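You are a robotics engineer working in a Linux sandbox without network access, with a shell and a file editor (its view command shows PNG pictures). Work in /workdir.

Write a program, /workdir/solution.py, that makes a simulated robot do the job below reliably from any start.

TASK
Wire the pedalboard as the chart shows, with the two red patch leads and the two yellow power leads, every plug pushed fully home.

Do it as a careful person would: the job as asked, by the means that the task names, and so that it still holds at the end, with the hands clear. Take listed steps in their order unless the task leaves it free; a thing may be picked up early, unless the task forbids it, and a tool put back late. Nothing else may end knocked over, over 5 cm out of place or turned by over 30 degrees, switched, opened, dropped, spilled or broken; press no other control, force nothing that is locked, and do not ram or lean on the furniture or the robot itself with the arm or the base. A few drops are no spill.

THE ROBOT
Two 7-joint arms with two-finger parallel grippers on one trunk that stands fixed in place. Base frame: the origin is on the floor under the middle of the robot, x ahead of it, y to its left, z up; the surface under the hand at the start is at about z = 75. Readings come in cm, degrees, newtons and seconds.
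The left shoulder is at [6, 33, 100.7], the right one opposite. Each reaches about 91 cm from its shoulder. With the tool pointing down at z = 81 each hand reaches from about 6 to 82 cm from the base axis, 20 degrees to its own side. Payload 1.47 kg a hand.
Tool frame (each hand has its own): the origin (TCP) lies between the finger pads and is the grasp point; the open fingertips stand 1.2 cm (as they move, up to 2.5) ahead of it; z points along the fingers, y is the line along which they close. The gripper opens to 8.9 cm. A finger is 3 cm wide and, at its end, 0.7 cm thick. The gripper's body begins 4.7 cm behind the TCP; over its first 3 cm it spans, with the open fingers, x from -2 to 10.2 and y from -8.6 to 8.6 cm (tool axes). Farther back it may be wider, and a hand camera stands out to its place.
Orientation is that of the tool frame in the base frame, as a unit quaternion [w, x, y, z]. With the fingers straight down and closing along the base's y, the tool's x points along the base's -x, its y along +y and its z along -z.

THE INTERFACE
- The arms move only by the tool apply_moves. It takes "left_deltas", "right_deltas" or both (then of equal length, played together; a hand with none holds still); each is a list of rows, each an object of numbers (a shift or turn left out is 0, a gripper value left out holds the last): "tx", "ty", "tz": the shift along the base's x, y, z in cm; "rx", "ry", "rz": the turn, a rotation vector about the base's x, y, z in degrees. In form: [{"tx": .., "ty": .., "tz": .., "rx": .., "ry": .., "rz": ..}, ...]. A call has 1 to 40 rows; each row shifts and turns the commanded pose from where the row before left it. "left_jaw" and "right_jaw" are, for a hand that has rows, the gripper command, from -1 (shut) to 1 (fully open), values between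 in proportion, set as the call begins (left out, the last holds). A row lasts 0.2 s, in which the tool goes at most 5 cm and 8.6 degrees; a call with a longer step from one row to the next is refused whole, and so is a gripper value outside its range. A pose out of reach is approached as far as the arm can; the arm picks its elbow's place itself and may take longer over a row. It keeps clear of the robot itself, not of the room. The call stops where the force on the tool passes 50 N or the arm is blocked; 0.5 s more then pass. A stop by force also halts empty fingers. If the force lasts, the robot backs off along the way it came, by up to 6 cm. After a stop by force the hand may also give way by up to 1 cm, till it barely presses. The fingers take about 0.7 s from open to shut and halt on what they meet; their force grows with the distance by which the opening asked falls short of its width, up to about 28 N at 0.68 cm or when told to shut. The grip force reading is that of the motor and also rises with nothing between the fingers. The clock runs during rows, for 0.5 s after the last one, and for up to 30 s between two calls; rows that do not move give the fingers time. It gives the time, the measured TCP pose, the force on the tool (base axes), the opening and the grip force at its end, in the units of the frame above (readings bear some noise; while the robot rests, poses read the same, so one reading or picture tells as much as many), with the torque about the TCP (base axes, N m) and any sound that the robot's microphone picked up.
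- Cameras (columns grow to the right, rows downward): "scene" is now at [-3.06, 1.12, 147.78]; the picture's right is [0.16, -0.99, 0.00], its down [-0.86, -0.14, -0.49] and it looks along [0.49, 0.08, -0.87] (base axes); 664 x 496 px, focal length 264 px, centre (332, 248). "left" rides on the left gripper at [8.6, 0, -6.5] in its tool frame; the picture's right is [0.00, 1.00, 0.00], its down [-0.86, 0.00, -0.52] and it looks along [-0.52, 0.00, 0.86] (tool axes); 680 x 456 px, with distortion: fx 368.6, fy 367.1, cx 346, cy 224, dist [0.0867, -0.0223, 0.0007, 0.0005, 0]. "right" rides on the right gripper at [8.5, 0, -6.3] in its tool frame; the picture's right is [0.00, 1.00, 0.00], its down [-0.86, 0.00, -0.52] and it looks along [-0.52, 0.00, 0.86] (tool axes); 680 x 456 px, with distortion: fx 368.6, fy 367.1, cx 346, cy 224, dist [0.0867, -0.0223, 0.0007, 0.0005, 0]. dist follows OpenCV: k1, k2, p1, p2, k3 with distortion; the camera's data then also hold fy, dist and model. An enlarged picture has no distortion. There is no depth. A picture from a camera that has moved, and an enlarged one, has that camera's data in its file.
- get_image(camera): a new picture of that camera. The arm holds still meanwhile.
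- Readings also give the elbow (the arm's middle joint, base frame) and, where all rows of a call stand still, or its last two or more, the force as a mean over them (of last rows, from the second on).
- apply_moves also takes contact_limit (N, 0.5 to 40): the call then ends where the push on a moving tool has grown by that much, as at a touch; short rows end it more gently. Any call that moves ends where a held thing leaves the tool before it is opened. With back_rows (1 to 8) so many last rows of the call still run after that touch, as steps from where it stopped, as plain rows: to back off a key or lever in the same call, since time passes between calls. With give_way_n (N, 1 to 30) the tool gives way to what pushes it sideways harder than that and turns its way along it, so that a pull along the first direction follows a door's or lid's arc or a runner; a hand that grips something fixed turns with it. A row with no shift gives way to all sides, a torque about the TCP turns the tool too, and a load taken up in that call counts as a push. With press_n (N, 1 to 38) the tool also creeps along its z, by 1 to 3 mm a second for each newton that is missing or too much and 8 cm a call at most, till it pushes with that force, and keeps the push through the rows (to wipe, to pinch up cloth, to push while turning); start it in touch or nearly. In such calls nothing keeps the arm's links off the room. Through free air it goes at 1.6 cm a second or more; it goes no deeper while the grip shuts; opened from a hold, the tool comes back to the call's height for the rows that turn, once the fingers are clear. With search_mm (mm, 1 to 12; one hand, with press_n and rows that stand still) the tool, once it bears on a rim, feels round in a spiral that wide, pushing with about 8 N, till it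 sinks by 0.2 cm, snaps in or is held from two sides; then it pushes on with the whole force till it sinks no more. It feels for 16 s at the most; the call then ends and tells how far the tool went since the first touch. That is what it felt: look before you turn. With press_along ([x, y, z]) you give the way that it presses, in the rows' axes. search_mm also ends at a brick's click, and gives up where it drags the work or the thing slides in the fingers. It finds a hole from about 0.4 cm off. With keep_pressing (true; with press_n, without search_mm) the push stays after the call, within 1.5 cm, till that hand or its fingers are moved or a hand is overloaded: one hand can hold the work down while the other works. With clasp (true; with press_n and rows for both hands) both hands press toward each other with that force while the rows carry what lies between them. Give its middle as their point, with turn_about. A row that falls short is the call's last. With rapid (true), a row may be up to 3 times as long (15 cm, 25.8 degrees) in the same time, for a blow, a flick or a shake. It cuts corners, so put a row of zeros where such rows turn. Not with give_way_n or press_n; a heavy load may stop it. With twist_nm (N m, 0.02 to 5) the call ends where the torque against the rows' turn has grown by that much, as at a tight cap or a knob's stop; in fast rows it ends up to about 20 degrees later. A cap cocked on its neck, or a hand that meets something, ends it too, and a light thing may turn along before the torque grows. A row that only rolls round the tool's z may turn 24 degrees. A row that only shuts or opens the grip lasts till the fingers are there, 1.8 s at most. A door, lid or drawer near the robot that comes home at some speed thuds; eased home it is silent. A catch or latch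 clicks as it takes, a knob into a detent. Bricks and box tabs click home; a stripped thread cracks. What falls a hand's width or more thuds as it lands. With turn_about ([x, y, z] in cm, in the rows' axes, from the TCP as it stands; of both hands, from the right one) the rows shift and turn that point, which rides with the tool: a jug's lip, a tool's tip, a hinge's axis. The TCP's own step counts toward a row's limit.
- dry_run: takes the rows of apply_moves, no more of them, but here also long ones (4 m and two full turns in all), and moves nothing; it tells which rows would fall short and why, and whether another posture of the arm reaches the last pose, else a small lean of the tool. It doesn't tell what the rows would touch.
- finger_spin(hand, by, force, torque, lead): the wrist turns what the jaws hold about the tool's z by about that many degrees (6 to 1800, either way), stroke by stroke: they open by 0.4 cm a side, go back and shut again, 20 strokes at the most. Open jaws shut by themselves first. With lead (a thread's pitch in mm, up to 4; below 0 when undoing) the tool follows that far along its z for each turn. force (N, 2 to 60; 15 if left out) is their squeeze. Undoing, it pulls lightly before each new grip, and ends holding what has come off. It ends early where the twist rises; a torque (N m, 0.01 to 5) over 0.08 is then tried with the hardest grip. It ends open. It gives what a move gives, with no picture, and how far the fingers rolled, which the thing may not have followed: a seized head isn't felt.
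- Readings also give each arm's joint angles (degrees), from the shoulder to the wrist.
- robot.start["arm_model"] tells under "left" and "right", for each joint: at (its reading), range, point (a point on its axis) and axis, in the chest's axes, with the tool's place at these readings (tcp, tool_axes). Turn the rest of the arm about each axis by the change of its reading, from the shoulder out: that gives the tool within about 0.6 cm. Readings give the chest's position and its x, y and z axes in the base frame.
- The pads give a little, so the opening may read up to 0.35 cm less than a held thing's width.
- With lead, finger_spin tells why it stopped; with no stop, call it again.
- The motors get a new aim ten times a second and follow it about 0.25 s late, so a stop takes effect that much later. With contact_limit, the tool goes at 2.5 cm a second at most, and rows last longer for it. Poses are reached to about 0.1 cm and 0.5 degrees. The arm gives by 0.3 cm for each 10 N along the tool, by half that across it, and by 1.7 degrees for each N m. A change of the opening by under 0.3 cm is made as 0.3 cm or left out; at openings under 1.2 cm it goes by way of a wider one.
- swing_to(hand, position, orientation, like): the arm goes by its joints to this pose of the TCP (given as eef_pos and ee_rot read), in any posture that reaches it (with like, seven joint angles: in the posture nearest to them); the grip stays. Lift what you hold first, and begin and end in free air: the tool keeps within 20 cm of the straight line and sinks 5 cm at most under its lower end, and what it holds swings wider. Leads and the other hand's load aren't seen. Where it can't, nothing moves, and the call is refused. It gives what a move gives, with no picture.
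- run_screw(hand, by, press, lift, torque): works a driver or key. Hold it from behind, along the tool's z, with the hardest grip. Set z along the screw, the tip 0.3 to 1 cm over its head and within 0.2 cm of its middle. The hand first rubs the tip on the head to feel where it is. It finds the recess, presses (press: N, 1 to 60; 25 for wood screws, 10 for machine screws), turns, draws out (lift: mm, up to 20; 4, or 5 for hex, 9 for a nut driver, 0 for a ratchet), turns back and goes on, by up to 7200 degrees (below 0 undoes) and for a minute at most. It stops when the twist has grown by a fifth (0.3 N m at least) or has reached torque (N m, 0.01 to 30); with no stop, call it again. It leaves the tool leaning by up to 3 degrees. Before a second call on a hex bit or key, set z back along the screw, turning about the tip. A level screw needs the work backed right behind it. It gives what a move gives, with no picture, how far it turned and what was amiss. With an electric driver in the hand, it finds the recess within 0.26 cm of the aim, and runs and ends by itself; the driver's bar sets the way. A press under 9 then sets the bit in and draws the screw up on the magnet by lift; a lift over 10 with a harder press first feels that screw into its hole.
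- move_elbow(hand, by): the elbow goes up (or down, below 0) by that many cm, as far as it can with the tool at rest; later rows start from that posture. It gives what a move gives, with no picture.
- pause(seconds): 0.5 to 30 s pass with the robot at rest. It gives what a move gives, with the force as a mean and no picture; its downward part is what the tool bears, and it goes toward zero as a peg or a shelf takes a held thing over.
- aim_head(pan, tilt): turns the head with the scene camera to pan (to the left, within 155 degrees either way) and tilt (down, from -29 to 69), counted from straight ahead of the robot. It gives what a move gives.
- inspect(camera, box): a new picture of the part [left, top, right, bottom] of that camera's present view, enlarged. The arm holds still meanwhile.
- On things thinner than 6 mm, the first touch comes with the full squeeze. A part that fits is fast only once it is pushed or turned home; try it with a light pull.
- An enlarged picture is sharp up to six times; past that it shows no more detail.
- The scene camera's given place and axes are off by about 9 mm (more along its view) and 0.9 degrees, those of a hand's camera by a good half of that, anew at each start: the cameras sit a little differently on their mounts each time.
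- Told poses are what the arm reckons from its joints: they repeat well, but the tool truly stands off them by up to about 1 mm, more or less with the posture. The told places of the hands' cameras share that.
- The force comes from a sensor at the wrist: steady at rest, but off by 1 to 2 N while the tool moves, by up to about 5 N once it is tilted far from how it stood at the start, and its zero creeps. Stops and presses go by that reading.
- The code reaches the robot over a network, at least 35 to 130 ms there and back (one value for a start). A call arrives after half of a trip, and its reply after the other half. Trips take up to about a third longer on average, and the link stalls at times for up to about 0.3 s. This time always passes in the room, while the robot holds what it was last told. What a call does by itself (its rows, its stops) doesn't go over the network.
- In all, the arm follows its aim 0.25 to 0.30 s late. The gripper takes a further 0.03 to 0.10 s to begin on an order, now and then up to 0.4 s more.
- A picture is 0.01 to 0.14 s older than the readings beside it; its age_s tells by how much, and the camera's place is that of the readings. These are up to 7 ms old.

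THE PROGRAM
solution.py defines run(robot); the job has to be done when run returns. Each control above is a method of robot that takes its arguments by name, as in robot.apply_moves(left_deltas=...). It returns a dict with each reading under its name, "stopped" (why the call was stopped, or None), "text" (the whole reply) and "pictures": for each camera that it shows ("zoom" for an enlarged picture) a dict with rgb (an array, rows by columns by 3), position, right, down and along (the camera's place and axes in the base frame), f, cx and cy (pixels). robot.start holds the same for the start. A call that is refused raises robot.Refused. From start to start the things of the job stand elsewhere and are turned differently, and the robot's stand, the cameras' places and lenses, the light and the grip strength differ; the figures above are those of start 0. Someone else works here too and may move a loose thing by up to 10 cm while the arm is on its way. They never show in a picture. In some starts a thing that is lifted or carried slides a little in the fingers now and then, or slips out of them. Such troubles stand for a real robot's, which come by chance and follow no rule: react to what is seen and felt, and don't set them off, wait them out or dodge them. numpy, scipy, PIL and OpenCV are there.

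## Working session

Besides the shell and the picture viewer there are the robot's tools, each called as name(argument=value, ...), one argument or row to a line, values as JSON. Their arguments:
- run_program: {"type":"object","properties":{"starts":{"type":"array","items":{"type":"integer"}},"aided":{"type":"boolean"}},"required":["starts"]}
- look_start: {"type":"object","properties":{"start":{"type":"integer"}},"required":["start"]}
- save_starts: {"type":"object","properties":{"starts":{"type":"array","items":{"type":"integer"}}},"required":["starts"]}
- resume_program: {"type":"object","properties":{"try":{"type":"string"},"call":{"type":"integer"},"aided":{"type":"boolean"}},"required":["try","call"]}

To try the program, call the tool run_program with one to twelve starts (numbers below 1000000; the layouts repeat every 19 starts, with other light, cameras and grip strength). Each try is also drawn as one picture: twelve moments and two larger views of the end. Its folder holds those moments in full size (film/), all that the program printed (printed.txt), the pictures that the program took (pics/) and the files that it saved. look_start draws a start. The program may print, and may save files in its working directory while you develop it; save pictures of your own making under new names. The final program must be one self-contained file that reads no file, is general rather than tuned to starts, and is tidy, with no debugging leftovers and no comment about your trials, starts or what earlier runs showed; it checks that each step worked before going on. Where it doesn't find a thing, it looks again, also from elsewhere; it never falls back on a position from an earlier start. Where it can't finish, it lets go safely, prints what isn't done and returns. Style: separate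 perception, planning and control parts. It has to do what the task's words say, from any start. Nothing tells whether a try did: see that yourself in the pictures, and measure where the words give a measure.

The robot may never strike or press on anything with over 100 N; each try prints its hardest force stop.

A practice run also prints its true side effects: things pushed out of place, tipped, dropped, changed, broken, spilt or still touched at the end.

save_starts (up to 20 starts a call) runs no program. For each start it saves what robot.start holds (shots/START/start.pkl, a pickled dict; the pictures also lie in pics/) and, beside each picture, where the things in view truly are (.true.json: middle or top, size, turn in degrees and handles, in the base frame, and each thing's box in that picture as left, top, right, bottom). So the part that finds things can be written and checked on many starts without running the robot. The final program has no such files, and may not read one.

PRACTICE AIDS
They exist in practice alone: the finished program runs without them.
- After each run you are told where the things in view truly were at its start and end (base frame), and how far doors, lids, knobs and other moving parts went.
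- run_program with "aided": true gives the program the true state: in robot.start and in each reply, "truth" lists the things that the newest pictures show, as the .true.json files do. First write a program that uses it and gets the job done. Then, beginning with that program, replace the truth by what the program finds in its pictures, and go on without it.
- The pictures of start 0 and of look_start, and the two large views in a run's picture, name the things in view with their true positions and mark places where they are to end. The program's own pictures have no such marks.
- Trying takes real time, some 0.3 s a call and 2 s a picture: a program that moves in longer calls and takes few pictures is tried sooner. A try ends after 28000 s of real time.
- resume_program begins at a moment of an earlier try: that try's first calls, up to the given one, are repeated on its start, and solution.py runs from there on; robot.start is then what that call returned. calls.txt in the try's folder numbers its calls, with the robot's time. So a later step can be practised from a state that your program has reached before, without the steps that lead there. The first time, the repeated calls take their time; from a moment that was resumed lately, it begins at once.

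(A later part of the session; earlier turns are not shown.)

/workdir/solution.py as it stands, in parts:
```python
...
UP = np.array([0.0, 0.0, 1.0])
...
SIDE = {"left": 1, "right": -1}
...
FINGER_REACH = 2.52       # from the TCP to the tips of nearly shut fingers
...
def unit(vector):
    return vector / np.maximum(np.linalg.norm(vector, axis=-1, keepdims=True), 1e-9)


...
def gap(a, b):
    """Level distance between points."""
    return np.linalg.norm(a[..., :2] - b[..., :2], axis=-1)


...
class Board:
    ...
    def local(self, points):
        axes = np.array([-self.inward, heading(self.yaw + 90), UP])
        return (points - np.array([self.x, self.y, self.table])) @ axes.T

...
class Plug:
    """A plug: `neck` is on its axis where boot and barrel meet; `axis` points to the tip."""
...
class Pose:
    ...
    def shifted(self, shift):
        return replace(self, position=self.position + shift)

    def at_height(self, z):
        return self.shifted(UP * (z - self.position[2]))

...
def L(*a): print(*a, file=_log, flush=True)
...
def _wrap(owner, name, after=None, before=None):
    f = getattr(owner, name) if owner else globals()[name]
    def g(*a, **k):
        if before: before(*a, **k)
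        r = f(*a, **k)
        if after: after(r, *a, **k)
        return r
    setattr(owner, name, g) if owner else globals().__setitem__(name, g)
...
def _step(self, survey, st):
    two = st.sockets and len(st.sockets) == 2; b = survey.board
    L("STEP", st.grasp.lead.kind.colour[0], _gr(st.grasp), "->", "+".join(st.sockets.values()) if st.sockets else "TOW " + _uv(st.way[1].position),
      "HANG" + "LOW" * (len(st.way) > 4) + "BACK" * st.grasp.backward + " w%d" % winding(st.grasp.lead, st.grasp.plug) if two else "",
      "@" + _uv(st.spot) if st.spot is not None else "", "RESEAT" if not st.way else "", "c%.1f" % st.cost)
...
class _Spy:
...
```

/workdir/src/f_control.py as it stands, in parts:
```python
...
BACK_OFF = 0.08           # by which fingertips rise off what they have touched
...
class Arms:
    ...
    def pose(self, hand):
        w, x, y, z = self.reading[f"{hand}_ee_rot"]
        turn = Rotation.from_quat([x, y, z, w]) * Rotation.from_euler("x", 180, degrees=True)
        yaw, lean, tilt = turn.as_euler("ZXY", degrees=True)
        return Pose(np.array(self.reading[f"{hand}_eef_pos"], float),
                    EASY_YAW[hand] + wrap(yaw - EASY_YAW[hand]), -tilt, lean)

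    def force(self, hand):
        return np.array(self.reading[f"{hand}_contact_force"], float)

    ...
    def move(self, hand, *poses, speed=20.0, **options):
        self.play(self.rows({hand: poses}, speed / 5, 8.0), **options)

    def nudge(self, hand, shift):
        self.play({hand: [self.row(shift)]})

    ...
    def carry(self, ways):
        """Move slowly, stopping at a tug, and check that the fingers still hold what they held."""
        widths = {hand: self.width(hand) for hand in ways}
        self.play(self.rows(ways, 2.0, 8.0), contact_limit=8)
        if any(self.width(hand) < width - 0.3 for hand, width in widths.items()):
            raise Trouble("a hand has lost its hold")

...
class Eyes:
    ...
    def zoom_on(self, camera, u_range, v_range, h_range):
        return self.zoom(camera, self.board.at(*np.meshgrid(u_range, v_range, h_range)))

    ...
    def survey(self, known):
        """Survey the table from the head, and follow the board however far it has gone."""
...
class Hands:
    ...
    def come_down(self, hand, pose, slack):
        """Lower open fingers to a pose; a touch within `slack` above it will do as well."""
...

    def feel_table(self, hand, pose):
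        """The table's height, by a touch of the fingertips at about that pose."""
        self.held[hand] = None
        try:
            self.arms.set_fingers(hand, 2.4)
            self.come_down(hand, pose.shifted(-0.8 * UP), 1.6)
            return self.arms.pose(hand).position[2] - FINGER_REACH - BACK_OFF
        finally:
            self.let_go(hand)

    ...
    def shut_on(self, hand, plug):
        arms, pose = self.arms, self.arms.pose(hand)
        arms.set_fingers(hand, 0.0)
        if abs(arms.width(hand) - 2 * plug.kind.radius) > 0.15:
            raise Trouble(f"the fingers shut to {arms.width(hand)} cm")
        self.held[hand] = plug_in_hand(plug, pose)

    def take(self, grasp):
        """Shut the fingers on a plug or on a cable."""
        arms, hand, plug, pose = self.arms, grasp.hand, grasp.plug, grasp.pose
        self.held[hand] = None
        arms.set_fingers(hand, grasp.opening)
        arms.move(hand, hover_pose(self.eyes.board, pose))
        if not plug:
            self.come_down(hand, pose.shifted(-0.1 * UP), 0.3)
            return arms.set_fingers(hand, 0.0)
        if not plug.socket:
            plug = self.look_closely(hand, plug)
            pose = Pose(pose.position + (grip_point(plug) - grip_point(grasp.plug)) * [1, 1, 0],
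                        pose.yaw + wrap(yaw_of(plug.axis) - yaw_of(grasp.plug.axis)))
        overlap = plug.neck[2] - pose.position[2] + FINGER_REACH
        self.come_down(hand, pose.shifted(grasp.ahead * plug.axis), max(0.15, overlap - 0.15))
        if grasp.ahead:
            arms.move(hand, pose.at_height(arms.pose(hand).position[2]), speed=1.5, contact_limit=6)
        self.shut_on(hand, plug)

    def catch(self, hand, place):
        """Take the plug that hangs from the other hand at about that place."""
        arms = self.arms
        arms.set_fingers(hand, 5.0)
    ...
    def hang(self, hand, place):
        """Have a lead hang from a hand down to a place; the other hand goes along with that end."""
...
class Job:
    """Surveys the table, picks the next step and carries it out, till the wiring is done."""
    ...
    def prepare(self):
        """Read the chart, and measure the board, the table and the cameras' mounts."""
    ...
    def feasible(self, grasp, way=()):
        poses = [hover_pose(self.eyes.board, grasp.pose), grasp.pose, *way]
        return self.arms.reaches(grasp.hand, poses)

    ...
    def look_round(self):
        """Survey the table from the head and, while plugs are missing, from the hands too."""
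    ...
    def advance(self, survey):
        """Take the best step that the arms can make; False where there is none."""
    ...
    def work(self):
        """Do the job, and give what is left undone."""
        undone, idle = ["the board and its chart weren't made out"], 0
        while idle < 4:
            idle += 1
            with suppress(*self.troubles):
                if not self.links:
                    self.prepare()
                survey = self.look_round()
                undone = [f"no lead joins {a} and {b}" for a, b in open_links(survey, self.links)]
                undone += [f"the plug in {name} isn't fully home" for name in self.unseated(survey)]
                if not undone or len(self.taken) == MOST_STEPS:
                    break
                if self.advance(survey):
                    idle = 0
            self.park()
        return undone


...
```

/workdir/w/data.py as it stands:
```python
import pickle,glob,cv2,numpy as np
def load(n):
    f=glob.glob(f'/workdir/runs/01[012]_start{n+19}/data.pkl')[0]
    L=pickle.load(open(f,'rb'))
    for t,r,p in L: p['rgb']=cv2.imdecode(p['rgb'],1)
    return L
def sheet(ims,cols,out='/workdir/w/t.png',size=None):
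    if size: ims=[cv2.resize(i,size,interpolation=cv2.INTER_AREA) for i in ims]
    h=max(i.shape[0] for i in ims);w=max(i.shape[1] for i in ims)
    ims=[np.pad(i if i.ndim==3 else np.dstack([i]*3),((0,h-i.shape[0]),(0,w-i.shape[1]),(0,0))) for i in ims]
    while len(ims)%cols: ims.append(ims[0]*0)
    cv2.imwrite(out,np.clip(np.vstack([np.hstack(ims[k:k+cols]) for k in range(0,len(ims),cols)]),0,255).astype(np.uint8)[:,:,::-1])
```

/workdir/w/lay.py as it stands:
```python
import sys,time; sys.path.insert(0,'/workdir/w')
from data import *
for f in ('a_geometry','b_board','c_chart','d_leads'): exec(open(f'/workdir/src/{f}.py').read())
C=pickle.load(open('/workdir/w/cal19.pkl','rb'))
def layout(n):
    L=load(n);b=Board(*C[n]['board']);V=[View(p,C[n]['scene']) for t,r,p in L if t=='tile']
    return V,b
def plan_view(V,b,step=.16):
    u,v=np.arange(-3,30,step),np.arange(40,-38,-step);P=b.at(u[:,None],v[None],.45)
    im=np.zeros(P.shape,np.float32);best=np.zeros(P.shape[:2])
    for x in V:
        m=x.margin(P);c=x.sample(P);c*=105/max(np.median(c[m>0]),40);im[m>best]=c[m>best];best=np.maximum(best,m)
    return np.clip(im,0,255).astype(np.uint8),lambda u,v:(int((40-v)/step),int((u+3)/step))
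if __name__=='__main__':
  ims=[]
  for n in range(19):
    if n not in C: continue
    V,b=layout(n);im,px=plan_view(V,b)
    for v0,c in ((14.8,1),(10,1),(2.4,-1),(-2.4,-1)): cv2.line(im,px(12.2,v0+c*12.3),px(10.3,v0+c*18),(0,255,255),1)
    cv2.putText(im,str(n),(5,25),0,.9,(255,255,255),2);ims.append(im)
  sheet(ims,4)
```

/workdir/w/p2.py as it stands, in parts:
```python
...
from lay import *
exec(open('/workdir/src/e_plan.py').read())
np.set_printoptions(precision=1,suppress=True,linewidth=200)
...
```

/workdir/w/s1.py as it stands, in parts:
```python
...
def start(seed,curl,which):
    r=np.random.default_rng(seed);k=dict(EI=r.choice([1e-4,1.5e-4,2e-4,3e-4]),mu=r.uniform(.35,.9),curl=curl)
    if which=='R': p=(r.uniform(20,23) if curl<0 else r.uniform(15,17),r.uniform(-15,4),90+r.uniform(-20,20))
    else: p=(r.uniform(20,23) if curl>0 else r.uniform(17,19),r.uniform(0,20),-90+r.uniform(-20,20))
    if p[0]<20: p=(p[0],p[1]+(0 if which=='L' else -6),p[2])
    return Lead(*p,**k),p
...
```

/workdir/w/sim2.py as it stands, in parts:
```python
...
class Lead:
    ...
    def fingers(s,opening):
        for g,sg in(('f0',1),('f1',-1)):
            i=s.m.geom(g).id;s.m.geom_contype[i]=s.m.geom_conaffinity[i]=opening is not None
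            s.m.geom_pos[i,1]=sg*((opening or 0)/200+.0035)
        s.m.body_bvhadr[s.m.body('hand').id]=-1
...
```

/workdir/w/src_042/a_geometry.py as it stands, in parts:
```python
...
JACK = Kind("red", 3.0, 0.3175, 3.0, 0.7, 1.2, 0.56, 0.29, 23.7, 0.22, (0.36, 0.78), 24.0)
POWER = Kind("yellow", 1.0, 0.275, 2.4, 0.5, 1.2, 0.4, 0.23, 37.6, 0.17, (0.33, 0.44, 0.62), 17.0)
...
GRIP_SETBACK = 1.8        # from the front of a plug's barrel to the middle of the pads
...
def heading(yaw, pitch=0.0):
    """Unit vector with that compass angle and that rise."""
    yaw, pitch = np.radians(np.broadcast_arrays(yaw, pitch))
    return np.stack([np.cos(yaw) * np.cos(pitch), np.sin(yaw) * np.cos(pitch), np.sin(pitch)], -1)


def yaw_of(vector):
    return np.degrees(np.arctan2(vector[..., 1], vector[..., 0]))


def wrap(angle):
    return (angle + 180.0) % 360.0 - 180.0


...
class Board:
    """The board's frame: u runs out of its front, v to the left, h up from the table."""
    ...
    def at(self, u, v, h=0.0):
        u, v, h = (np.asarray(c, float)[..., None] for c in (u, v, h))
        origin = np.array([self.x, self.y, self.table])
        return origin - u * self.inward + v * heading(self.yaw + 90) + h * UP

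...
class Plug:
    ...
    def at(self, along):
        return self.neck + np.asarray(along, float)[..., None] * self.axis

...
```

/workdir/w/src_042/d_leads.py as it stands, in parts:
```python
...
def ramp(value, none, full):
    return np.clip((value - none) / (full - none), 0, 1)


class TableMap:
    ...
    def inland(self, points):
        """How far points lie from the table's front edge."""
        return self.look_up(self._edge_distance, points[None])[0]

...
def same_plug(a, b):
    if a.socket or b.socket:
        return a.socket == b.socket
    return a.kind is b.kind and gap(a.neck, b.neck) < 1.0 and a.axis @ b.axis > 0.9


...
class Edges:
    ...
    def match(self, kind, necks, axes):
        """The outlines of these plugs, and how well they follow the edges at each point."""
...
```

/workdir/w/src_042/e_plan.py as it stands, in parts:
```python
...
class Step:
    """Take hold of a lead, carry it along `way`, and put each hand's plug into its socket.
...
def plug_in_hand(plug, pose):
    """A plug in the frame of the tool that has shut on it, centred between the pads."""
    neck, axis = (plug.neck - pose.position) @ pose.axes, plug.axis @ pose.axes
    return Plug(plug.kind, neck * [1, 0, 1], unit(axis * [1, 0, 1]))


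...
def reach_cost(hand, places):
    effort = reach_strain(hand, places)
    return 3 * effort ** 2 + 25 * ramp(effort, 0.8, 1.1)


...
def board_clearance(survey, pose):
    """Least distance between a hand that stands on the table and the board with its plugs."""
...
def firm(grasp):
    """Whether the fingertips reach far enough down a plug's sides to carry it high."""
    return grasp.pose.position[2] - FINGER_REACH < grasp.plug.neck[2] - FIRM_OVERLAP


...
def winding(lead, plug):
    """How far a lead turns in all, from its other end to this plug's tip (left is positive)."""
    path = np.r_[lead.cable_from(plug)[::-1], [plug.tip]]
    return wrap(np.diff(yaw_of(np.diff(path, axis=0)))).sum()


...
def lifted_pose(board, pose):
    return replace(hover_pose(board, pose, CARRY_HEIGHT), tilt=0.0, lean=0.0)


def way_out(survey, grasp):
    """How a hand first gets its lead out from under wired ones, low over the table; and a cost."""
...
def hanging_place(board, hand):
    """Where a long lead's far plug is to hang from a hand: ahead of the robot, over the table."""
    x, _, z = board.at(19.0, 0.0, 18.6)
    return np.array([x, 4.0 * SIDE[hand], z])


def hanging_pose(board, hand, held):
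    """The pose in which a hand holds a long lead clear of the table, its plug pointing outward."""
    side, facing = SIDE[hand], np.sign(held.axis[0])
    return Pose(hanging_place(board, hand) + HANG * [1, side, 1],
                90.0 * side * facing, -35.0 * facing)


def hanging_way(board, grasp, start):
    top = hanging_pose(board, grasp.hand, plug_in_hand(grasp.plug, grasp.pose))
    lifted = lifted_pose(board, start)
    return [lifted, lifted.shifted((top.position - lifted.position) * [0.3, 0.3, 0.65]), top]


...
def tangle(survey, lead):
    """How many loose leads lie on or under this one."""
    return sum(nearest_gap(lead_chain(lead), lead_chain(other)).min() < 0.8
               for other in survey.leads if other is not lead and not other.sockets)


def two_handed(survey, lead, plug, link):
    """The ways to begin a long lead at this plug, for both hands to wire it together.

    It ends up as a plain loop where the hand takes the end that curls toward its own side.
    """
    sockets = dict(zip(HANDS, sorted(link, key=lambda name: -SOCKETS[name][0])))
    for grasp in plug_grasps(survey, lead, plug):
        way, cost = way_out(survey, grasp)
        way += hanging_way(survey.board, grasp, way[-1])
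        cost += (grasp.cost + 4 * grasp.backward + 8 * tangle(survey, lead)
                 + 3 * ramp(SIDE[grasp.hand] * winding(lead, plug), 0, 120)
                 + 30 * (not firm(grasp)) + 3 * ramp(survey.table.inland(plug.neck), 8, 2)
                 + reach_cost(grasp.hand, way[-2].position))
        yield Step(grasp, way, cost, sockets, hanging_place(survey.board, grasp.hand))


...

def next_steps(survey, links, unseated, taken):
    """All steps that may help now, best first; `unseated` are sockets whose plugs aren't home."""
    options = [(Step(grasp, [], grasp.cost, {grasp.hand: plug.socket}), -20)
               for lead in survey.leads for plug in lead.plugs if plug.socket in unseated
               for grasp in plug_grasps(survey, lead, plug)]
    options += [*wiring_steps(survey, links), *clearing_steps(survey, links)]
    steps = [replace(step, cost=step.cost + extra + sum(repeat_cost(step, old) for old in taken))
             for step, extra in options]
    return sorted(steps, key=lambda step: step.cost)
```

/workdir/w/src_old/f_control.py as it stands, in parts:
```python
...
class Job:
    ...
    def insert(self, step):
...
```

View /tmp/a.png

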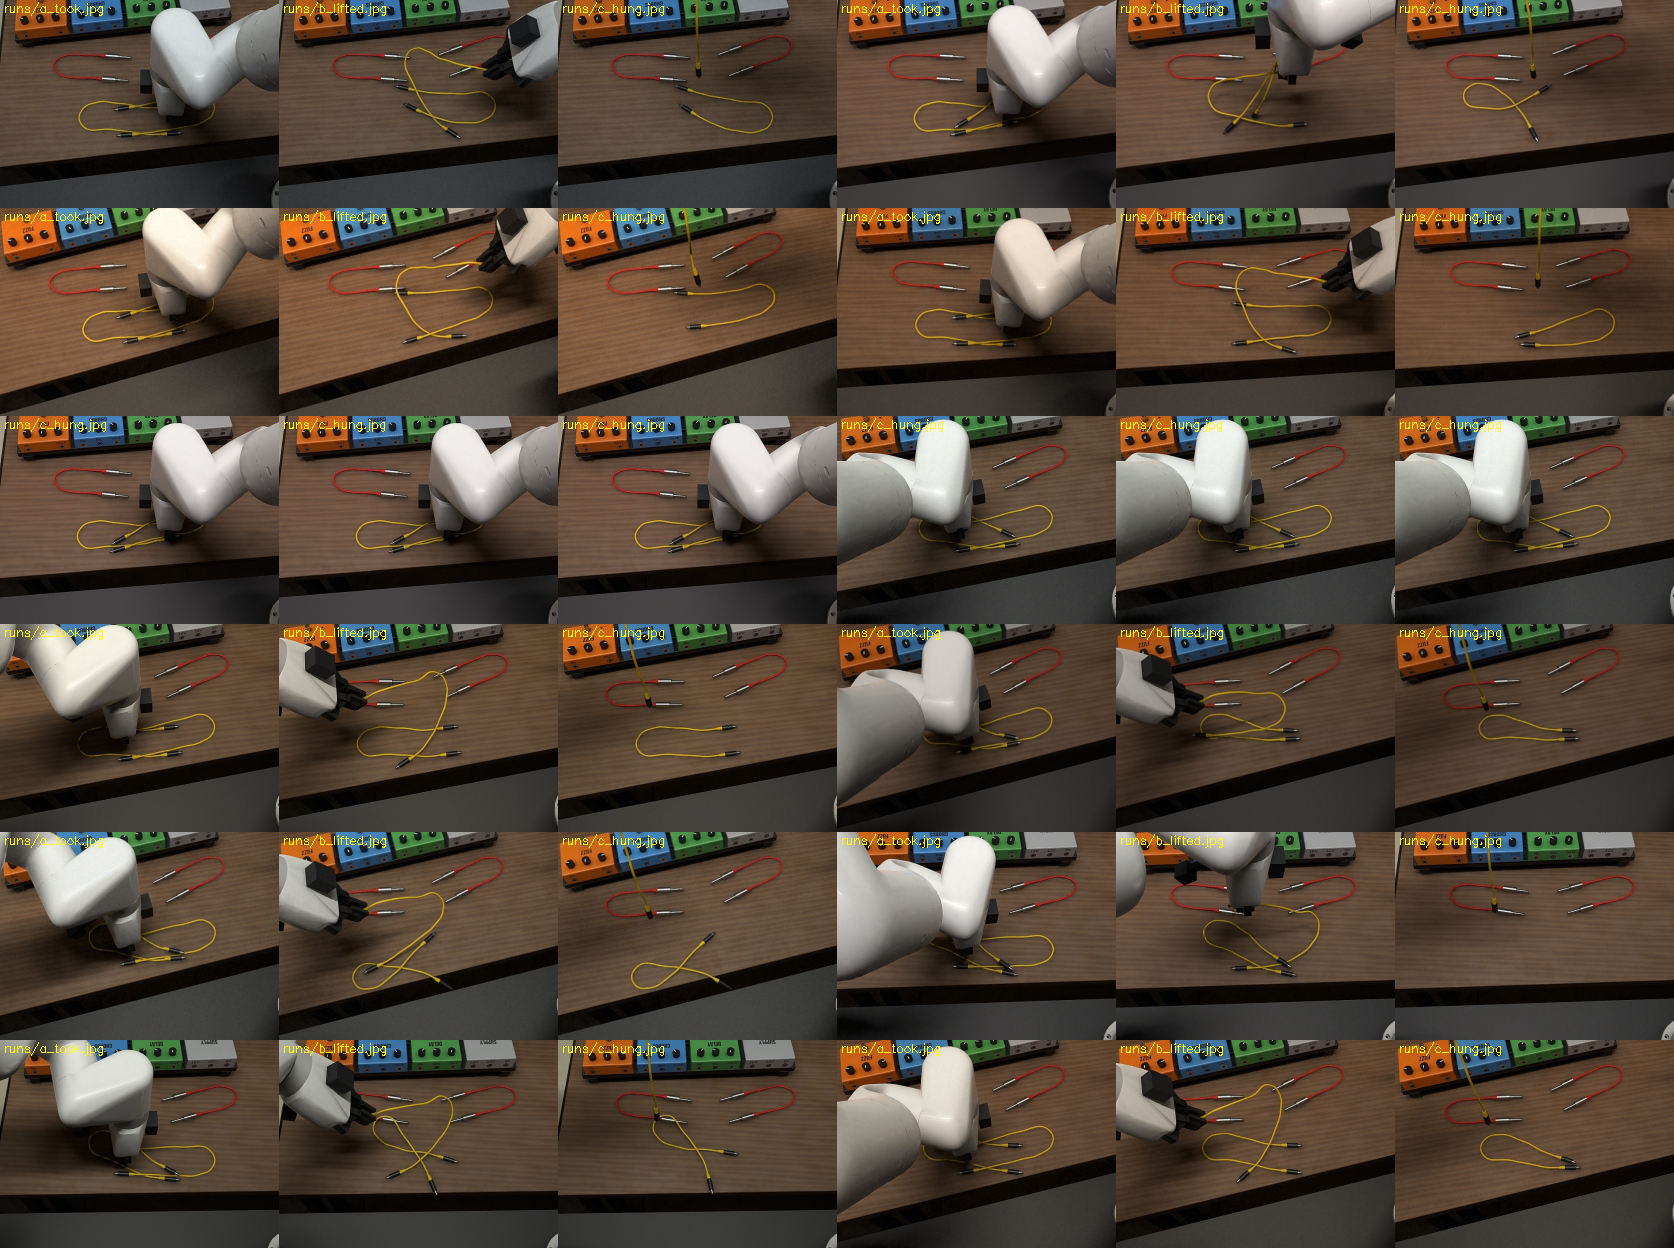

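```bash
cd /workdir && grep -n "def close_look" -A42 src/d_leads.py; ls -d runs/0[34]* | sed 's/_start.*//' | uniq -c | tr '\n' ' '; python3 - <<'E'
import pickle
d=pickle.load(open('/workdir/runs/047_start2/sv02.pkl','rb'));print(d['board'],[t for t in d['truth'] if 'plug' in t['name']][:2])
E
```

```text
288:def close_look(view, board, plug):
289-    """The plug as a hand's camera shows it near the place expected, or None."""
290-    u, v, _ = board.local(plug.at(1.5))
291-    table = TableMap([view], board, (u - 8, u + 8), (v - 8, v + 8), 0.05)
292-    near = [seen for score, seen in find_plugs(table, plug.kind, view.position)
293-            if score > 0.4 and gap(seen.neck, plug.neck) < 2.2 and seen.axis @ plug.axis > 0.9]
294-    return min(near, key=lambda seen: gap(seen.neck, plug.neck), default=None)
295-
296-
297-# ---- plugs in the air ----
298-
299-def plug_outline(kind, necks, axes, eye, nudge):
300-    """Points along the edges that plugs show to an eye, moved along those edges by `nudge`."""
301-    necks, axes = necks[:, None], axes[:, None]
302-    ball = kind.barrel + kind.shaft - kind.shaft_radius
303-    side = unit(np.cross(axes, necks - eye))
304-    forward = unit(np.cross(necks + ball * axes - eye, side))
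305-
306-    def flanks(start, end, radii, count):
307-        share = np.linspace(0, 1, count)[:, None] + nudge
308-        middle = necks + (start + share * (end - start)) * axes
309-        radius = radii[0] + share * (radii[1] - radii[0])
310-        return [middle + radius * side, middle - radius * side]
311-
312-    def arc(along, radius, middle, spread, count):
313-        angle = np.radians(np.linspace(-spread, spread, count))[:, None] + nudge
314-        return [necks + along * axes + radius * (np.cos(angle) * middle + np.sin(angle) * side)]
315-
316-    near = np.cross(axes, side)
317-    return np.concatenate(
318-        arc(ball, kind.shaft_radius, forward, 75, 11)
319-        + flanks(ball, kind.barrel + 0.2, [kind.shaft_radius] * 2, 8)
320-        + arc(kind.barrel, kind.radius, near, 75, 7)
321-        + flanks(kind.barrel - 0.1, 0.1, [kind.radius] * 2, 12)
322-        + arc(0.0, kind.boot_radius, near, 70, 6)
323-        + flanks(-0.1, -kind.boot, (kind.boot_radius, kind.boot_end), 7)
324-        + arc(-kind.boot, kind.boot_end, near, 60, 4)
325-        + flanks(-kind.boot - 0.1, -kind.boot - 0.7, [kind.cable_radius] * 2, 4), axis=1)
326-
327-
328-class Edges:
329-    """The directions of the edges in a view, at the scale of a plug that is near a place."""
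330-
      4 runs/030       4 runs/031      12 runs/032      12 runs/033       1 runs/034       6 runs/035       1 runs/036       1 runs/037       4 runs/038       6 runs/039      12 runs/040       4 runs/041      12 runs/042      12 runs/043       6 runs/044      10 runs/045      10 runs/046      12 runs/047 (np.float64(47.6505215924514), np.float64(-2.8121544652357615), np.float64(75.03), np.float64(1.176152691926991)) [{'name': 'jack plug', 'centre': [42.3, 0.1, 75.7], 'size': [1.4, 1.4, 7.2], 'yaw': 169.0, 'tilt': 90, 'foot_top_z': [75.0, 76.4]}, {'name': 'jack plug', 'centre': [36.4, 1.3, 75.7], 'size': [1.4, 1.4, 7.2], 'yaw': 169.0, 'tilt': 90, 'foot_top_z': [75.0, 76.4]}]
```

```bash
cd /workdir && sed -n 1,250p src/d_leads.py
```

```text
# ======================================================================================
# Perception: plugs and cables
# ======================================================================================

def ramp(value, none, full):
    return np.clip((value - none) / (full - none), 0, 1)


class TableMap:
    """The table as seen from above in some views, laid out on a grid in the board's frame.

    Its layers tell for each cell how surely it shows red cable, yellow cable, anything else that
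    stands out from the top (`solid`), and whether the bare top lies there or round about (`top`).
    """

    def __init__(self, views, board, u_range, v_range, step):
        self.board, self.step = board, step
        self.corner = np.array([u_range[0], v_range[0]])
        u, v = np.arange(*u_range, step), np.arange(*v_range, step)
        self.points = board.at(u[:, None], v[None, :], 0.45)
        self.layers = {name: np.zeros(self.points.shape[:2], np.float32)
                       for name in ("red", "yellow", "solid", "top", "seen")}
        best = np.full(self.points.shape[:2], 2.0)
        for view in views:
            margin = view.margin(self.points)
            better = margin > best
            if better.sum() > 100:
                best[better] = margin[better]
                for name, layer in self._classify(view.sample(self.points), margin > 0).items():
                    self.layers[name][better] = layer[better]

    def _classify(self, rgb, seen):
        small = cv2.resize(rgb, None, fx=self.step / 0.3, fy=self.step / 0.3,
                           interpolation=cv2.INTER_AREA)
        ground = cv2.resize(cv2.medianBlur(small.astype(np.uint8), 23), rgb.shape[1::-1])
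        clear = int(np.clip((4.0 - self.corner[0]) / self.step, 0, len(ground) - 1))
        ground = ground.astype(np.float32)[np.maximum(np.arange(len(ground)), clear)]
        usual = np.median(rgb[seen], axis=0)
        floor = 0.12 * max(usual.mean(), 50)
        r, g, b = np.moveaxis(np.log(cv2.GaussianBlur(rgb, (0, 0), 0.6) + floor)
                              - np.log(ground + floor), -1, 0)
        red = ramp(r - g, 0.3, 0.6) * ramp(r, -0.6, -0.3) * ramp(g - b, 0.6, 0.3)
        yellow = ramp(g - b, 0.3, 0.6) * ramp(g, -0.45, -0.15) * ramp(r - g, 0.35, 0.15)
        contrast = np.maximum(abs(r + g + b) / 3 / 0.42, (b - r) / 0.26)
        solid = ramp(contrast, 0.5, 1.0) * (1 - np.maximum(red, yellow))
        top = ground.mean(-1) > 0.45 * usual.mean()
        return {"red": red, "yellow": yellow, "solid": solid, "top": top, "seen": seen}

    @cached_property
    def _edge_distance(self):
        off = (self.layers["top"] < 0.5) & (self.board.local(self.points)[..., 0] > 12)
        off[-1] = True
        return ndimage.distance_transform_edt(~off) * self.step

    def inland(self, points):
        """How far points lie from the table's front edge."""
        return self.look_up(self._edge_distance, points[None])[0]

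    def cover(self, kind):
        """Where a cable of the other colour may hide a lead of this kind."""
        return self.layers["yellow" if kind is JACK else "red"]

    def cells(self, points):
        return (self.board.local(points)[..., :2] - self.corner) / self.step

    def look_up(self, layer, points):
        """The values of a layer, given as an array or by name, at points; 0 off the map."""
        layer = self.layers[layer] if isinstance(layer, str) else layer
        return ndimage.map_coordinates(layer, np.moveaxis(self.cells(points), -1, 0), order=0)


def patch(along, across):
    """Sample places on both sides of a plug's axis, as (along, across) from its neck."""
    return np.array([(a, sign * c) for a in along for c in across for sign in (1, -1)])


def plug_match(table, kind, necks, yaws):
    """How well the map shows a plug (0 to 1) for each pair of a neck and a yaw."""
    forward, sideways = heading(yaws)[:, None], heading(yaws + 90)[:, None]

    def share(layer, places, hidden=0.0):
        points = necks[:, None] + places[:, :1] * forward + places[:, 1:] * sideways
        shown = table.look_up(layer, points)
        if hidden:
            shown = np.maximum(shown, hidden * table.look_up(table.cover(kind), points))
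        return shown.mean(1)

    front, tip = kind.barrel, kind.barrel + kind.shaft
    barrel, shaft = np.linspace(0.3, front - 0.25, 7), np.linspace(front + 0.2, tip - 0.15, 5)
    boot = share(kind.colour, patch((-1.3, -1.0, -0.7, -0.3), (0.08,)), 0.8)
    boot *= share(kind.colour, patch((-0.45, -0.3, -0.15), (0.72 * kind.boot_radius,)), 0.6)
    body = share("solid", patch(barrel, (0.2 * kind.radius, 0.65 * kind.radius)), 0.6)
    pin = share("solid", patch(shaft, (0.05, 0.18)), 0.6)
    spill = share(kind.colour, patch((0.12, 0.3), (0.1, 0.3)))
    flanks = share("solid", np.r_[patch(barrel, (kind.radius + 0.25,)), patch(shaft, (0.6,)),
                                  patch((tip + 0.4, tip + 0.8), (0.0, 0.3))])
    return boot * body ** 0.7 * (0.6 + 0.4 * pin) * (1 - 0.7 * spill) * (1 - 0.7 * flanks)


def find_plugs(table, kind, eye):
    """The plugs that lie on the map with their scores, best first; `eye` is the camera's place."""
    stride = max(1, round(0.16 / table.step))
    coloured = table.layers[kind.colour] > 0.5
    reach = round(0.3 / table.step)
    ends = (ndimage.binary_dilation(coloured, iterations=stride)
            & (ndimage.uniform_filter(table.layers["solid"], 2 * reach + 1) > 0.2))
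    necks = table.points[::stride, ::stride][ends[::stride, ::stride]]
    turns = np.arange(0.0, 360.0, 10.0)
    necks, yaws = np.repeat(necks, len(turns), axis=0), np.tile(turns, len(necks))
    scores = plug_match(table, kind, necks, yaws)
    fine = np.array(list(itertools.product(*[np.linspace(-1, 1, 9)] * 3)))
    found = []
    while len(found) < 8 and len(scores) and scores.max() > 0.2:
        best = scores.argmax()
        near_necks = necks[best] + fine * [0.24, 0.24, 0]
        near_yaws = yaws[best] + fine[:, 2] * 10
        match = plug_match(table, kind, near_necks, near_yaws)
        weight = np.maximum(match - 0.93 * match.max(), 1e-9)
        neck, yaw = weight @ near_necks / weight.sum(), weight @ near_yaws / weight.sum()
        ray = eye - neck
        neck = neck + ray * (table.board.table + kind.radius - neck[2]) / ray[2]
        found.append((match.max(), Plug(kind, neck, heading(yaw))))
        scores[(gap(necks, necks[best]) < 0.7)
               | ((gap(necks, necks[best]) < 1.6) & (abs(wrap(yaws - yaw)) < 100)
                  & (abs((necks - necks[best]) @ heading(yaw + 90)) < 0.7))] = 0
    return sorted(found, key=lambda entry: -entry[0])


def follow_cable(table, support, start, yaw, length):
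    """Beam search along a cable; for each half centimetre, the places, yaws, costs and parents."""
    turns = np.array([-30.0, -19, -11, -5, 0, 5, 11, 19, 30])
    places, yaws, totals = np.tile(start, (3, 1)), yaw + np.array([-12.0, 0, 12]), np.zeros(3)
    steps = [(places, yaws, totals, None)]
    for _ in range(int(2 * length)):
        parents = np.repeat(np.arange(len(yaws)), len(turns))
        turn = np.tile(turns, len(yaws))
        yaws = yaws[parents] + turn
        places = places[parents] + 0.5 * heading(yaws)
        totals = totals[parents] + 1 - table.look_up(support, places) + (turn / 30) ** 2
        order = np.argsort(totals)
        cell = np.round(np.c_[places[order, :2] / 0.2, yaws[order] % 360 / 10]) @ [1e6, 1e2, 1]
        keep = order[np.sort(np.unique(cell, return_index=True)[1])[:700]]
        places, yaws, totals = places[keep], yaws[keep], totals[keep]
        steps.append((places, yaws, totals, parents[keep]))
    return steps


def traced_path(steps, step, index):
    path = []
    for places, _, _, parents in steps[step::-1]:
        path.append(places[index])
        index = None if parents is None else parents[index]
    return np.array(path[::-1])


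def same_plug(a, b):
    if a.socket or b.socket:
        return a.socket == b.socket
    return a.kind is b.kind and gap(a.neck, b.neck) < 1.0 and a.axis @ b.axis > 0.9


def raised_cable(path, plugs, view, board):
    """A path on the map as a cable in space: it comes down from each socket to the table."""
    along = np.arange(len(path)) / 2
    height = np.full(len(path), 0.2)
    for plug, run in zip(plugs, (along, along[::-1])):
        if plug.socket:
            droop = np.cos(np.pi / 2 * np.minimum(run / 16, 1)) ** 2
            height = np.maximum(height, SOCKET_HEIGHT * droop)
    return view.onto(path, board.table + height[:, None])


def join_plugs(table, view, plugs, known):
    """Sort plugs of one kind into leads by following their cables; `known` are earlier leads."""
    if not plugs:
        return []
    kind = plugs[0].kind
    own = ndimage.gaussian_filter(table.layers[kind.colour], 0.12 / table.step)
    cover = np.maximum.reduce([table.layers[name] for name in ("red", "yellow", "solid")])
    cover = ndimage.maximum_filter(cover * (table.layers[kind.colour] < 0.2), 3)
    support = np.maximum(np.minimum(own / 0.65, 1), 0.55 * cover)
    level = table.points[0, 0, 2]
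    starts = [view.onto(plug.tail, level) for plug in plugs]
    yaws = [yaw_of(start - view.onto(plug.neck, level)) for start, plug in zip(starts, plugs)]
    beams = [follow_cable(table, support, start, yaw, 1.2 * kind.cable)
             for start, yaw in zip(starts, yaws)]
    owners = [next((lead for lead in known for old in lead.plugs if same_plug(plug, old)), None)
              for plug in plugs]

    def route(i, j):
        options = []
        for step, (places, headings, totals, _) in enumerate(beams[i]):
            total = totals + 3 * gap(places, starts[j]) + abs(wrap(headings - yaws[j] + 180)) / 45
            misfit = max(0.0, abs(step / 2 / kind.cable - 0.97) - 0.12)
            options.append((total.min() + 20 * misfit, step, total.argmin()))
        total, step, index = min(options)
        return total, traced_path(beams[i], step, index)

    def open_route(i):
        step = min(range(int(2 * kind.cable)), key=lambda k: beams[i][k][2][0] - 0.45 * k)
        return traced_path(beams[i], step, 0)

    gains, paths = {}, {}
    for i, j in itertools.combinations(range(len(plugs)), 2):
        (there, path), (back, way_back) = route(i, j), route(j, i)
        paths[i, j] = path if there <= back else way_back[::-1]
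        gains[i, j] = 0.7 * kind.cable - min(there, back)
        if owners[i] and owners[i] is owners[j]:
            gains[i, j] += 25 if len(owners[i].sockets) == 2 else 8
        elif owners[i] and owners[j] and plugs[i].socket and plugs[j].socket:
            gains[i, j] -= 100
        elif any(owner and len(owner.plugs) == 2 for owner in (owners[i], owners[j])):
            gains[i, j] -= 4 if owners[i] and owners[j] else 1
    choices = [()] + [(pair,) for pair in paths] + [
        (a, b) for a, b in itertools.combinations(paths, 2) if not set(a) & set(b)]
    pairs = max(choices, key=lambda choice: sum(gains[pair] for pair in choice))
    groups = [([plugs[i], plugs[j]], paths[i, j]) for i, j in pairs]
    groups += [([plug], open_route(i)) for i, plug in enumerate(plugs)
               if not any(i in pair for pair in pairs)]
    return [Lead(kind, ends, raised_cable(path, ends, view, table.board)) for ends, path in groups]


def plug_in_socket(board, name, proud=0.0):
    """The plug that sits in a socket and stands out by `proud` more than when fully home."""
    kind = SOCKETS[name][1]
    return Plug(kind, board.socket(name) - (kind.barrel + proud) * board.inward, board.inward, name)


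def standing_proud(table, view, name):
    """How far the plug in a socket is short of home, by its boot; None where none shows."""
    kind, level = SOCKETS[name][1], table.points[0, 0, 2]
    step = 0.04
    offsets = np.arange(-1.6, kind.shaft + 1.0, step)
    crest = plug_in_socket(table.board, name).at(-offsets) + UP * kind.boot_radius
    across = heading(table.board.yaw + 90) * np.array([-0.1, 0, 0.1])[:, None, None]
    colour = table.look_up(kind.colour, view.onto(crest + across, level)).mean(0)
    window = int(0.8 / step)
    rise = np.convolve(colour, np.r_[np.ones(window), -np.ones(window)], "same") / window
    rise[:window] = rise[-window:] = 0
    return offsets[rise.argmax()] - step / 2 if rise.max() > 0.6 else None


@dataclass
class Survey:
    """All that one round of pictures shows; `proud` has an entry for each socket with a plug."""
    board: Board
    view: View
    table: TableMap
    leads: list
    proud: dict
```

```bash
cd /workdir && cat > w/cl.py <<'E'
import re,glob,pickle,numpy as np,sys,os
sys.path.insert(0,'/workdir/w')
from lay import *
rows=[]
for d in sorted(glob.glob('runs/0[34]*')):
    if not os.path.exists(d+'/log.txt'): continue
    n=None;st=None
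    for l in open(d+'/log.txt'):
        m=re.match(r'SURVEY (\d+)',l)
        if m: n=int(m[1])
        m=re.match(r'STEP (.) \(([-\d.]+),([-\d.]+),([-\d]+)\)',l)
        if l.startswith('STEP'): st=(m[1],np.array(list(map(float,m.groups()[1:]))),'AHEAD' in l) if m else None
        m=re.match(r'  close \(([-\d.]+),([-\d.]+),([-\d]+)\)',l)
        if m and st:
            c=np.array(list(map(float,m.groups())))
            f=f'{d}/sv{n:02d}.pkl'
            if not os.path.exists(f): continue
            D=pickle.load(open(f,'rb'))
            if not D.get('truth'): continue
            b=Board(*D['board']);k=JACK if st[0]=='r' else POWER
            def err(p):
                neck=b.at(p[0],p[1],k.radius);ax=heading(b.yaw+p[2]+0.5*np.sign(p[2]));cen=neck+ax*(k.barrel+k.shaft-k.boot)/2
                t=min((t for t in D['truth'] if t['name'].endswith('plug')),key=lambda t:np.linalg.norm(cen-t['centre']))
                dy=wrap(2*(yaw_of(ax)-t['yaw']-90))/2
                e=cen-t['centre'];gp=(k.barrel-GRIP_SETBACK)-(k.barrel+k.shaft-k.boot)/2
                return e@ax, e@heading(yaw_of(ax)+90)+gp*np.radians(dy), dy
            rows.append((st[0],st[2],*err(st[1]),*err(c),d))
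for kind in 'ry':
  for ah in (False,True):
    a=np.array([r[2:8] for r in rows if r[0]==kind and r[1]==ah],float)
    if len(a)==0: continue
    a=a[(abs(a[:,:2]).max(1)<0.8)]
    print(kind,ah,len(a),'survey mean',a[:,:3].mean(0).round(2),'rms',np.sqrt((a[:,:3]**2).mean(0)).round(2),'close mean',a[:,3:].mean(0).round(2),'rms',np.sqrt((a[:,3:]**2).mean(0)).round(2),'avg rms',np.sqrt((((a[:,:3]+a[:,3:])/2)**2).mean(0)).round(2),'max',abs(a).max(0).round(2))
E
python3 w/cl.py
```

```text
r False 330 survey mean [ 0.08 -0.01  0.15] rms [0.21 0.09 1.98] close mean [-0.2   0.02  0.57] rms [0.24 0.14 2.71] avg rms [0.13 0.08 1.47] max [ 0.69  0.23  4.2   0.51  0.54 12.83]
y False 164 survey mean [ 0.02 -0.    0.34] rms [0.12 0.08 3.31] close mean [-0.08  0.01  0.31] rms [0.17 0.11 2.15] avg rms [0.11 0.08 2.16] max [ 0.73  0.41 23.96  0.94  0.39 12.99]
y True 44 survey mean [ 0.05 -0.    0.72] rms [0.09 0.05 2.14] close mean [-0.06 -0.05  0.13] rms [0.12 0.12 2.38] avg rms [0.07 0.07 1.88] max [0.16 0.12 3.92 0.28 0.34 7.62]
```

```bash
cd /workdir && python3 - <<'E'
def sub(f,a,b):
    s=open(f).read(); assert s.count(a)==1,(f,a,s.count(a)); open(f,'w').write(s.replace(a,b))
D,E,F='src/d_leads.py','src/e_plan.py','src/f_control.py'
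sub(D,'''    """The plug as a hand's camera shows it near the place expected, or None."""
''','''    """The plug that a hand's camera shows near the place expected, or None.

    Where the two agree, the plug hasn't moved, and their mean is the best guess.
    """
''')
sub(D,'''    return min(near, key=lambda seen: gap(seen.neck, plug.neck), default=None)
''','''    seen = min(near, key=lambda seen: gap(seen.neck, plug.neck), default=None)
    if seen and same_plug(seen, plug) and seen.axis @ plug.axis > 0.98:
        if abs((seen.at(1.0) - plug.at(1.0)) @ heading(yaw_of(plug.axis) + 90)) < 0.5:
            return Plug(plug.kind, (seen.neck + plug.neck) / 2, unit(seen.axis + plug.axis))
    return seen
''')
sub(F,'''        overlap = plug.neck[2] - pose.position[2] + FINGER_REACH
        self.come_down(hand, pose.shifted(grasp.ahead * plug.axis), max(0.15, overlap - 0.15))
        if grasp.ahead:
            arms.move(hand, pose.at_height(arms.pose(hand).position[2]), speed=1.5, contact_limit=6)
        self.shut_on(hand, plug)
''','''        if grasp.ahead:
            self.slide_in(hand, pose.shifted(grasp.ahead * grasp.plug.axis), pose)
        else:
            overlap = plug.neck[2] - pose.position[2] + FINGER_REACH
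            self.come_down(hand, pose, max(0.15, overlap - 0.15))
        self.shut_on(hand, plug)
''')
sub(F,'''    def feel_table(self, hand, pose):''','''    def slide_in(self, hand, landing, pose):
        """Touch the table and skim along it to a pose, so that no cable fits under the fingers."""
        self.come_down(hand, landing.shifted(-0.6 * UP), 0.68)
        level = self.arms.pose(hand).position[2] - BACK_OFF / 2
        self.arms.move(hand, landing.at_height(level), pose.at_height(level),
                       speed=1.5, contact_limit=6)
        self.arms.nudge(hand, BACK_OFF / 2 * UP)

    def feel_table(self, hand, pose):''')
sub(E,'''def hanging_way(board, grasp, start):
    top = hanging_pose(board, grasp.hand, plug_in_hand(grasp.plug, grasp.pose))
    lifted = lifted_pose(board, start)
    return [lifted, lifted.shifted((top.position - lifted.position) * [0.3, 0.3, 0.65]), top]
''','''def hanging_way(survey, grasp, start):
    """The way up to the hanging pose, and a cost.

    Another lead that lies on this one slides off where the plug goes forward and tips as it
    rises. That takes room, and a plug that already points the way it is to hang.
    """
    top = hanging_pose(survey.board, grasp.hand, plug_in_hand(grasp.plug, grasp.pose))
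    lifted, cost = lifted_pose(survey.board, start), 12 * tangle(survey, grasp.lead)
    if (cost and abs(top.yaw - start.yaw) < 45
            and board_clearance(survey, start.shifted(5.0 * grasp.plug.axis)) > 0.4):
        lifted, cost = replace(lifted.shifted(8.0 * grasp.plug.axis), tilt=top.tilt), cost - 5
    halfway = lifted.shifted((top.position - lifted.position) * [0.3, 0.3, 0.65])
    return [lifted, halfway, top], cost
''')
sub(E,'''        way, cost = way_out(survey, grasp)
        way += hanging_way(survey.board, grasp, way[-1])
        cost += (grasp.cost + 4 * grasp.backward + 8 * tangle(survey, lead)
                 + 3 * ramp(SIDE[grasp.hand] * winding(lead, plug), 0, 120)
                 + 30 * (not firm(grasp)) + 3 * ramp(survey.table.inland(plug.neck), 8, 2)
                 + reach_cost(grasp.hand, way[-2].position))
        yield Step(grasp, way, cost, sockets, hanging_place(survey.board, grasp.hand))
''','''        out, out_cost = way_out(survey, grasp)
        up, up_cost = hanging_way(survey, grasp, out[-1])
        cost = (grasp.cost + out_cost + up_cost + 4 * grasp.backward
                + 3 * ramp(SIDE[grasp.hand] * winding(lead, plug), 0, 120)
                + 30 * (not firm(grasp)) + 3 * ramp(survey.table.inland(plug.neck), 8, 2)
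                + reach_cost(grasp.hand, up[-2].position))
        yield Step(grasp, out + up, cost, sockets, hanging_place(survey.board, grasp.hand))
''')
sub(E,'''def next_steps(survey, links, unseated, taken):''','''def without_loops(survey):
    """The survey less the cables of the wired leads, which give way to a finger if need be."""
    return replace(survey, leads=[replace(lead, cable=lead.cable[[0, -1]])
                                  if len(lead.sockets) == 2 else lead for lead in survey.leads])


def next_steps(survey, links, unseated, taken):''')
sub(F,'''                if self.advance(survey):
''','''                if self.advance(survey) or (idle > 1 and self.advance(without_loops(survey))):
''')
E
cat > w/diag7.py <<'E'

# ---- diagnostic: ways to lift one of two interlaced leads ----
import zlib
def run(robot):
    robot = _Spy(robot); job = Job(robot); job.prepare(); arms, hands, eyes = job.arms, job.hands, job.eyes
    code = zlib.crc32(robot.start["pictures"]["scene"]["rgb"].tobytes())
    which = "LLRL"[code % 4] if code % 8 != 3 else "R"
    L("VARIANT", which)
    s = job.look_round(); b = s.board
    ys = sorted((l for l in s.leads if l.kind is POWER), key=lambda l: b.local(l.cable.mean(0))[1])
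    lead = ys[which == "L"]
    plug = min(lead.plugs, key=lambda p: b.local(p.neck)[0])
    st = min(two_handed(s, lead, plug, ("chorus DC", "supply 9V")), key=lambda x: x.cost); _step(job, s, st); hand = st.grasp.hand
    L("  yaws", st.way[0].yaw, st.way[-1].yaw, st.way[1].tilt, job.feasible(st.grasp, st.way))
    def shot(name): cv2.imwrite(name, eyes.zoom_on("scene", (4, 32), (-25, 25), (0, 8)).rgb[:, :, ::-1])
    with suppress(*job.troubles):
        hands.take(st.grasp); L("  z", arms.pose(hand).position[2] - FINGER_REACH - b.table, arms.force(hand))
        shot("a_took.jpg")
        arms.carry({hand: st.way[:-2]}); shot("b_lifted.jpg")
        arms.carry({hand: st.way[-2:]}); arms.reading = robot.pause(seconds=4.0)
    shot("c_hung.jpg")
    L("END real %.0f s" % (_time.time() - _S["t0"]))
_wrap(Hands, "come_down", lambda r, self, hand, *a: L("  down", self.arms.pose(hand).position[2] - FINGER_REACH - self.eyes.board.table))
E
./build.sh && cat w/diag7.py >> solution.py && python3 -m py_compile solution.py; python3 w/p2.py runs/047_start2/sv02.pkl
```

```text
2322 solution.py
/047_start2/sv02.pkl 2.3 1.1 r(11,7,-103)>chorus IN @(12,29) l-103/2.8 c0.4 | r(11,7,-103)>fuzz OUT @(12,34) l-103/2.8 c3.1 | r(10,-14,106)>delay IN @(12,-21) r108/2.8 c3.8
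```

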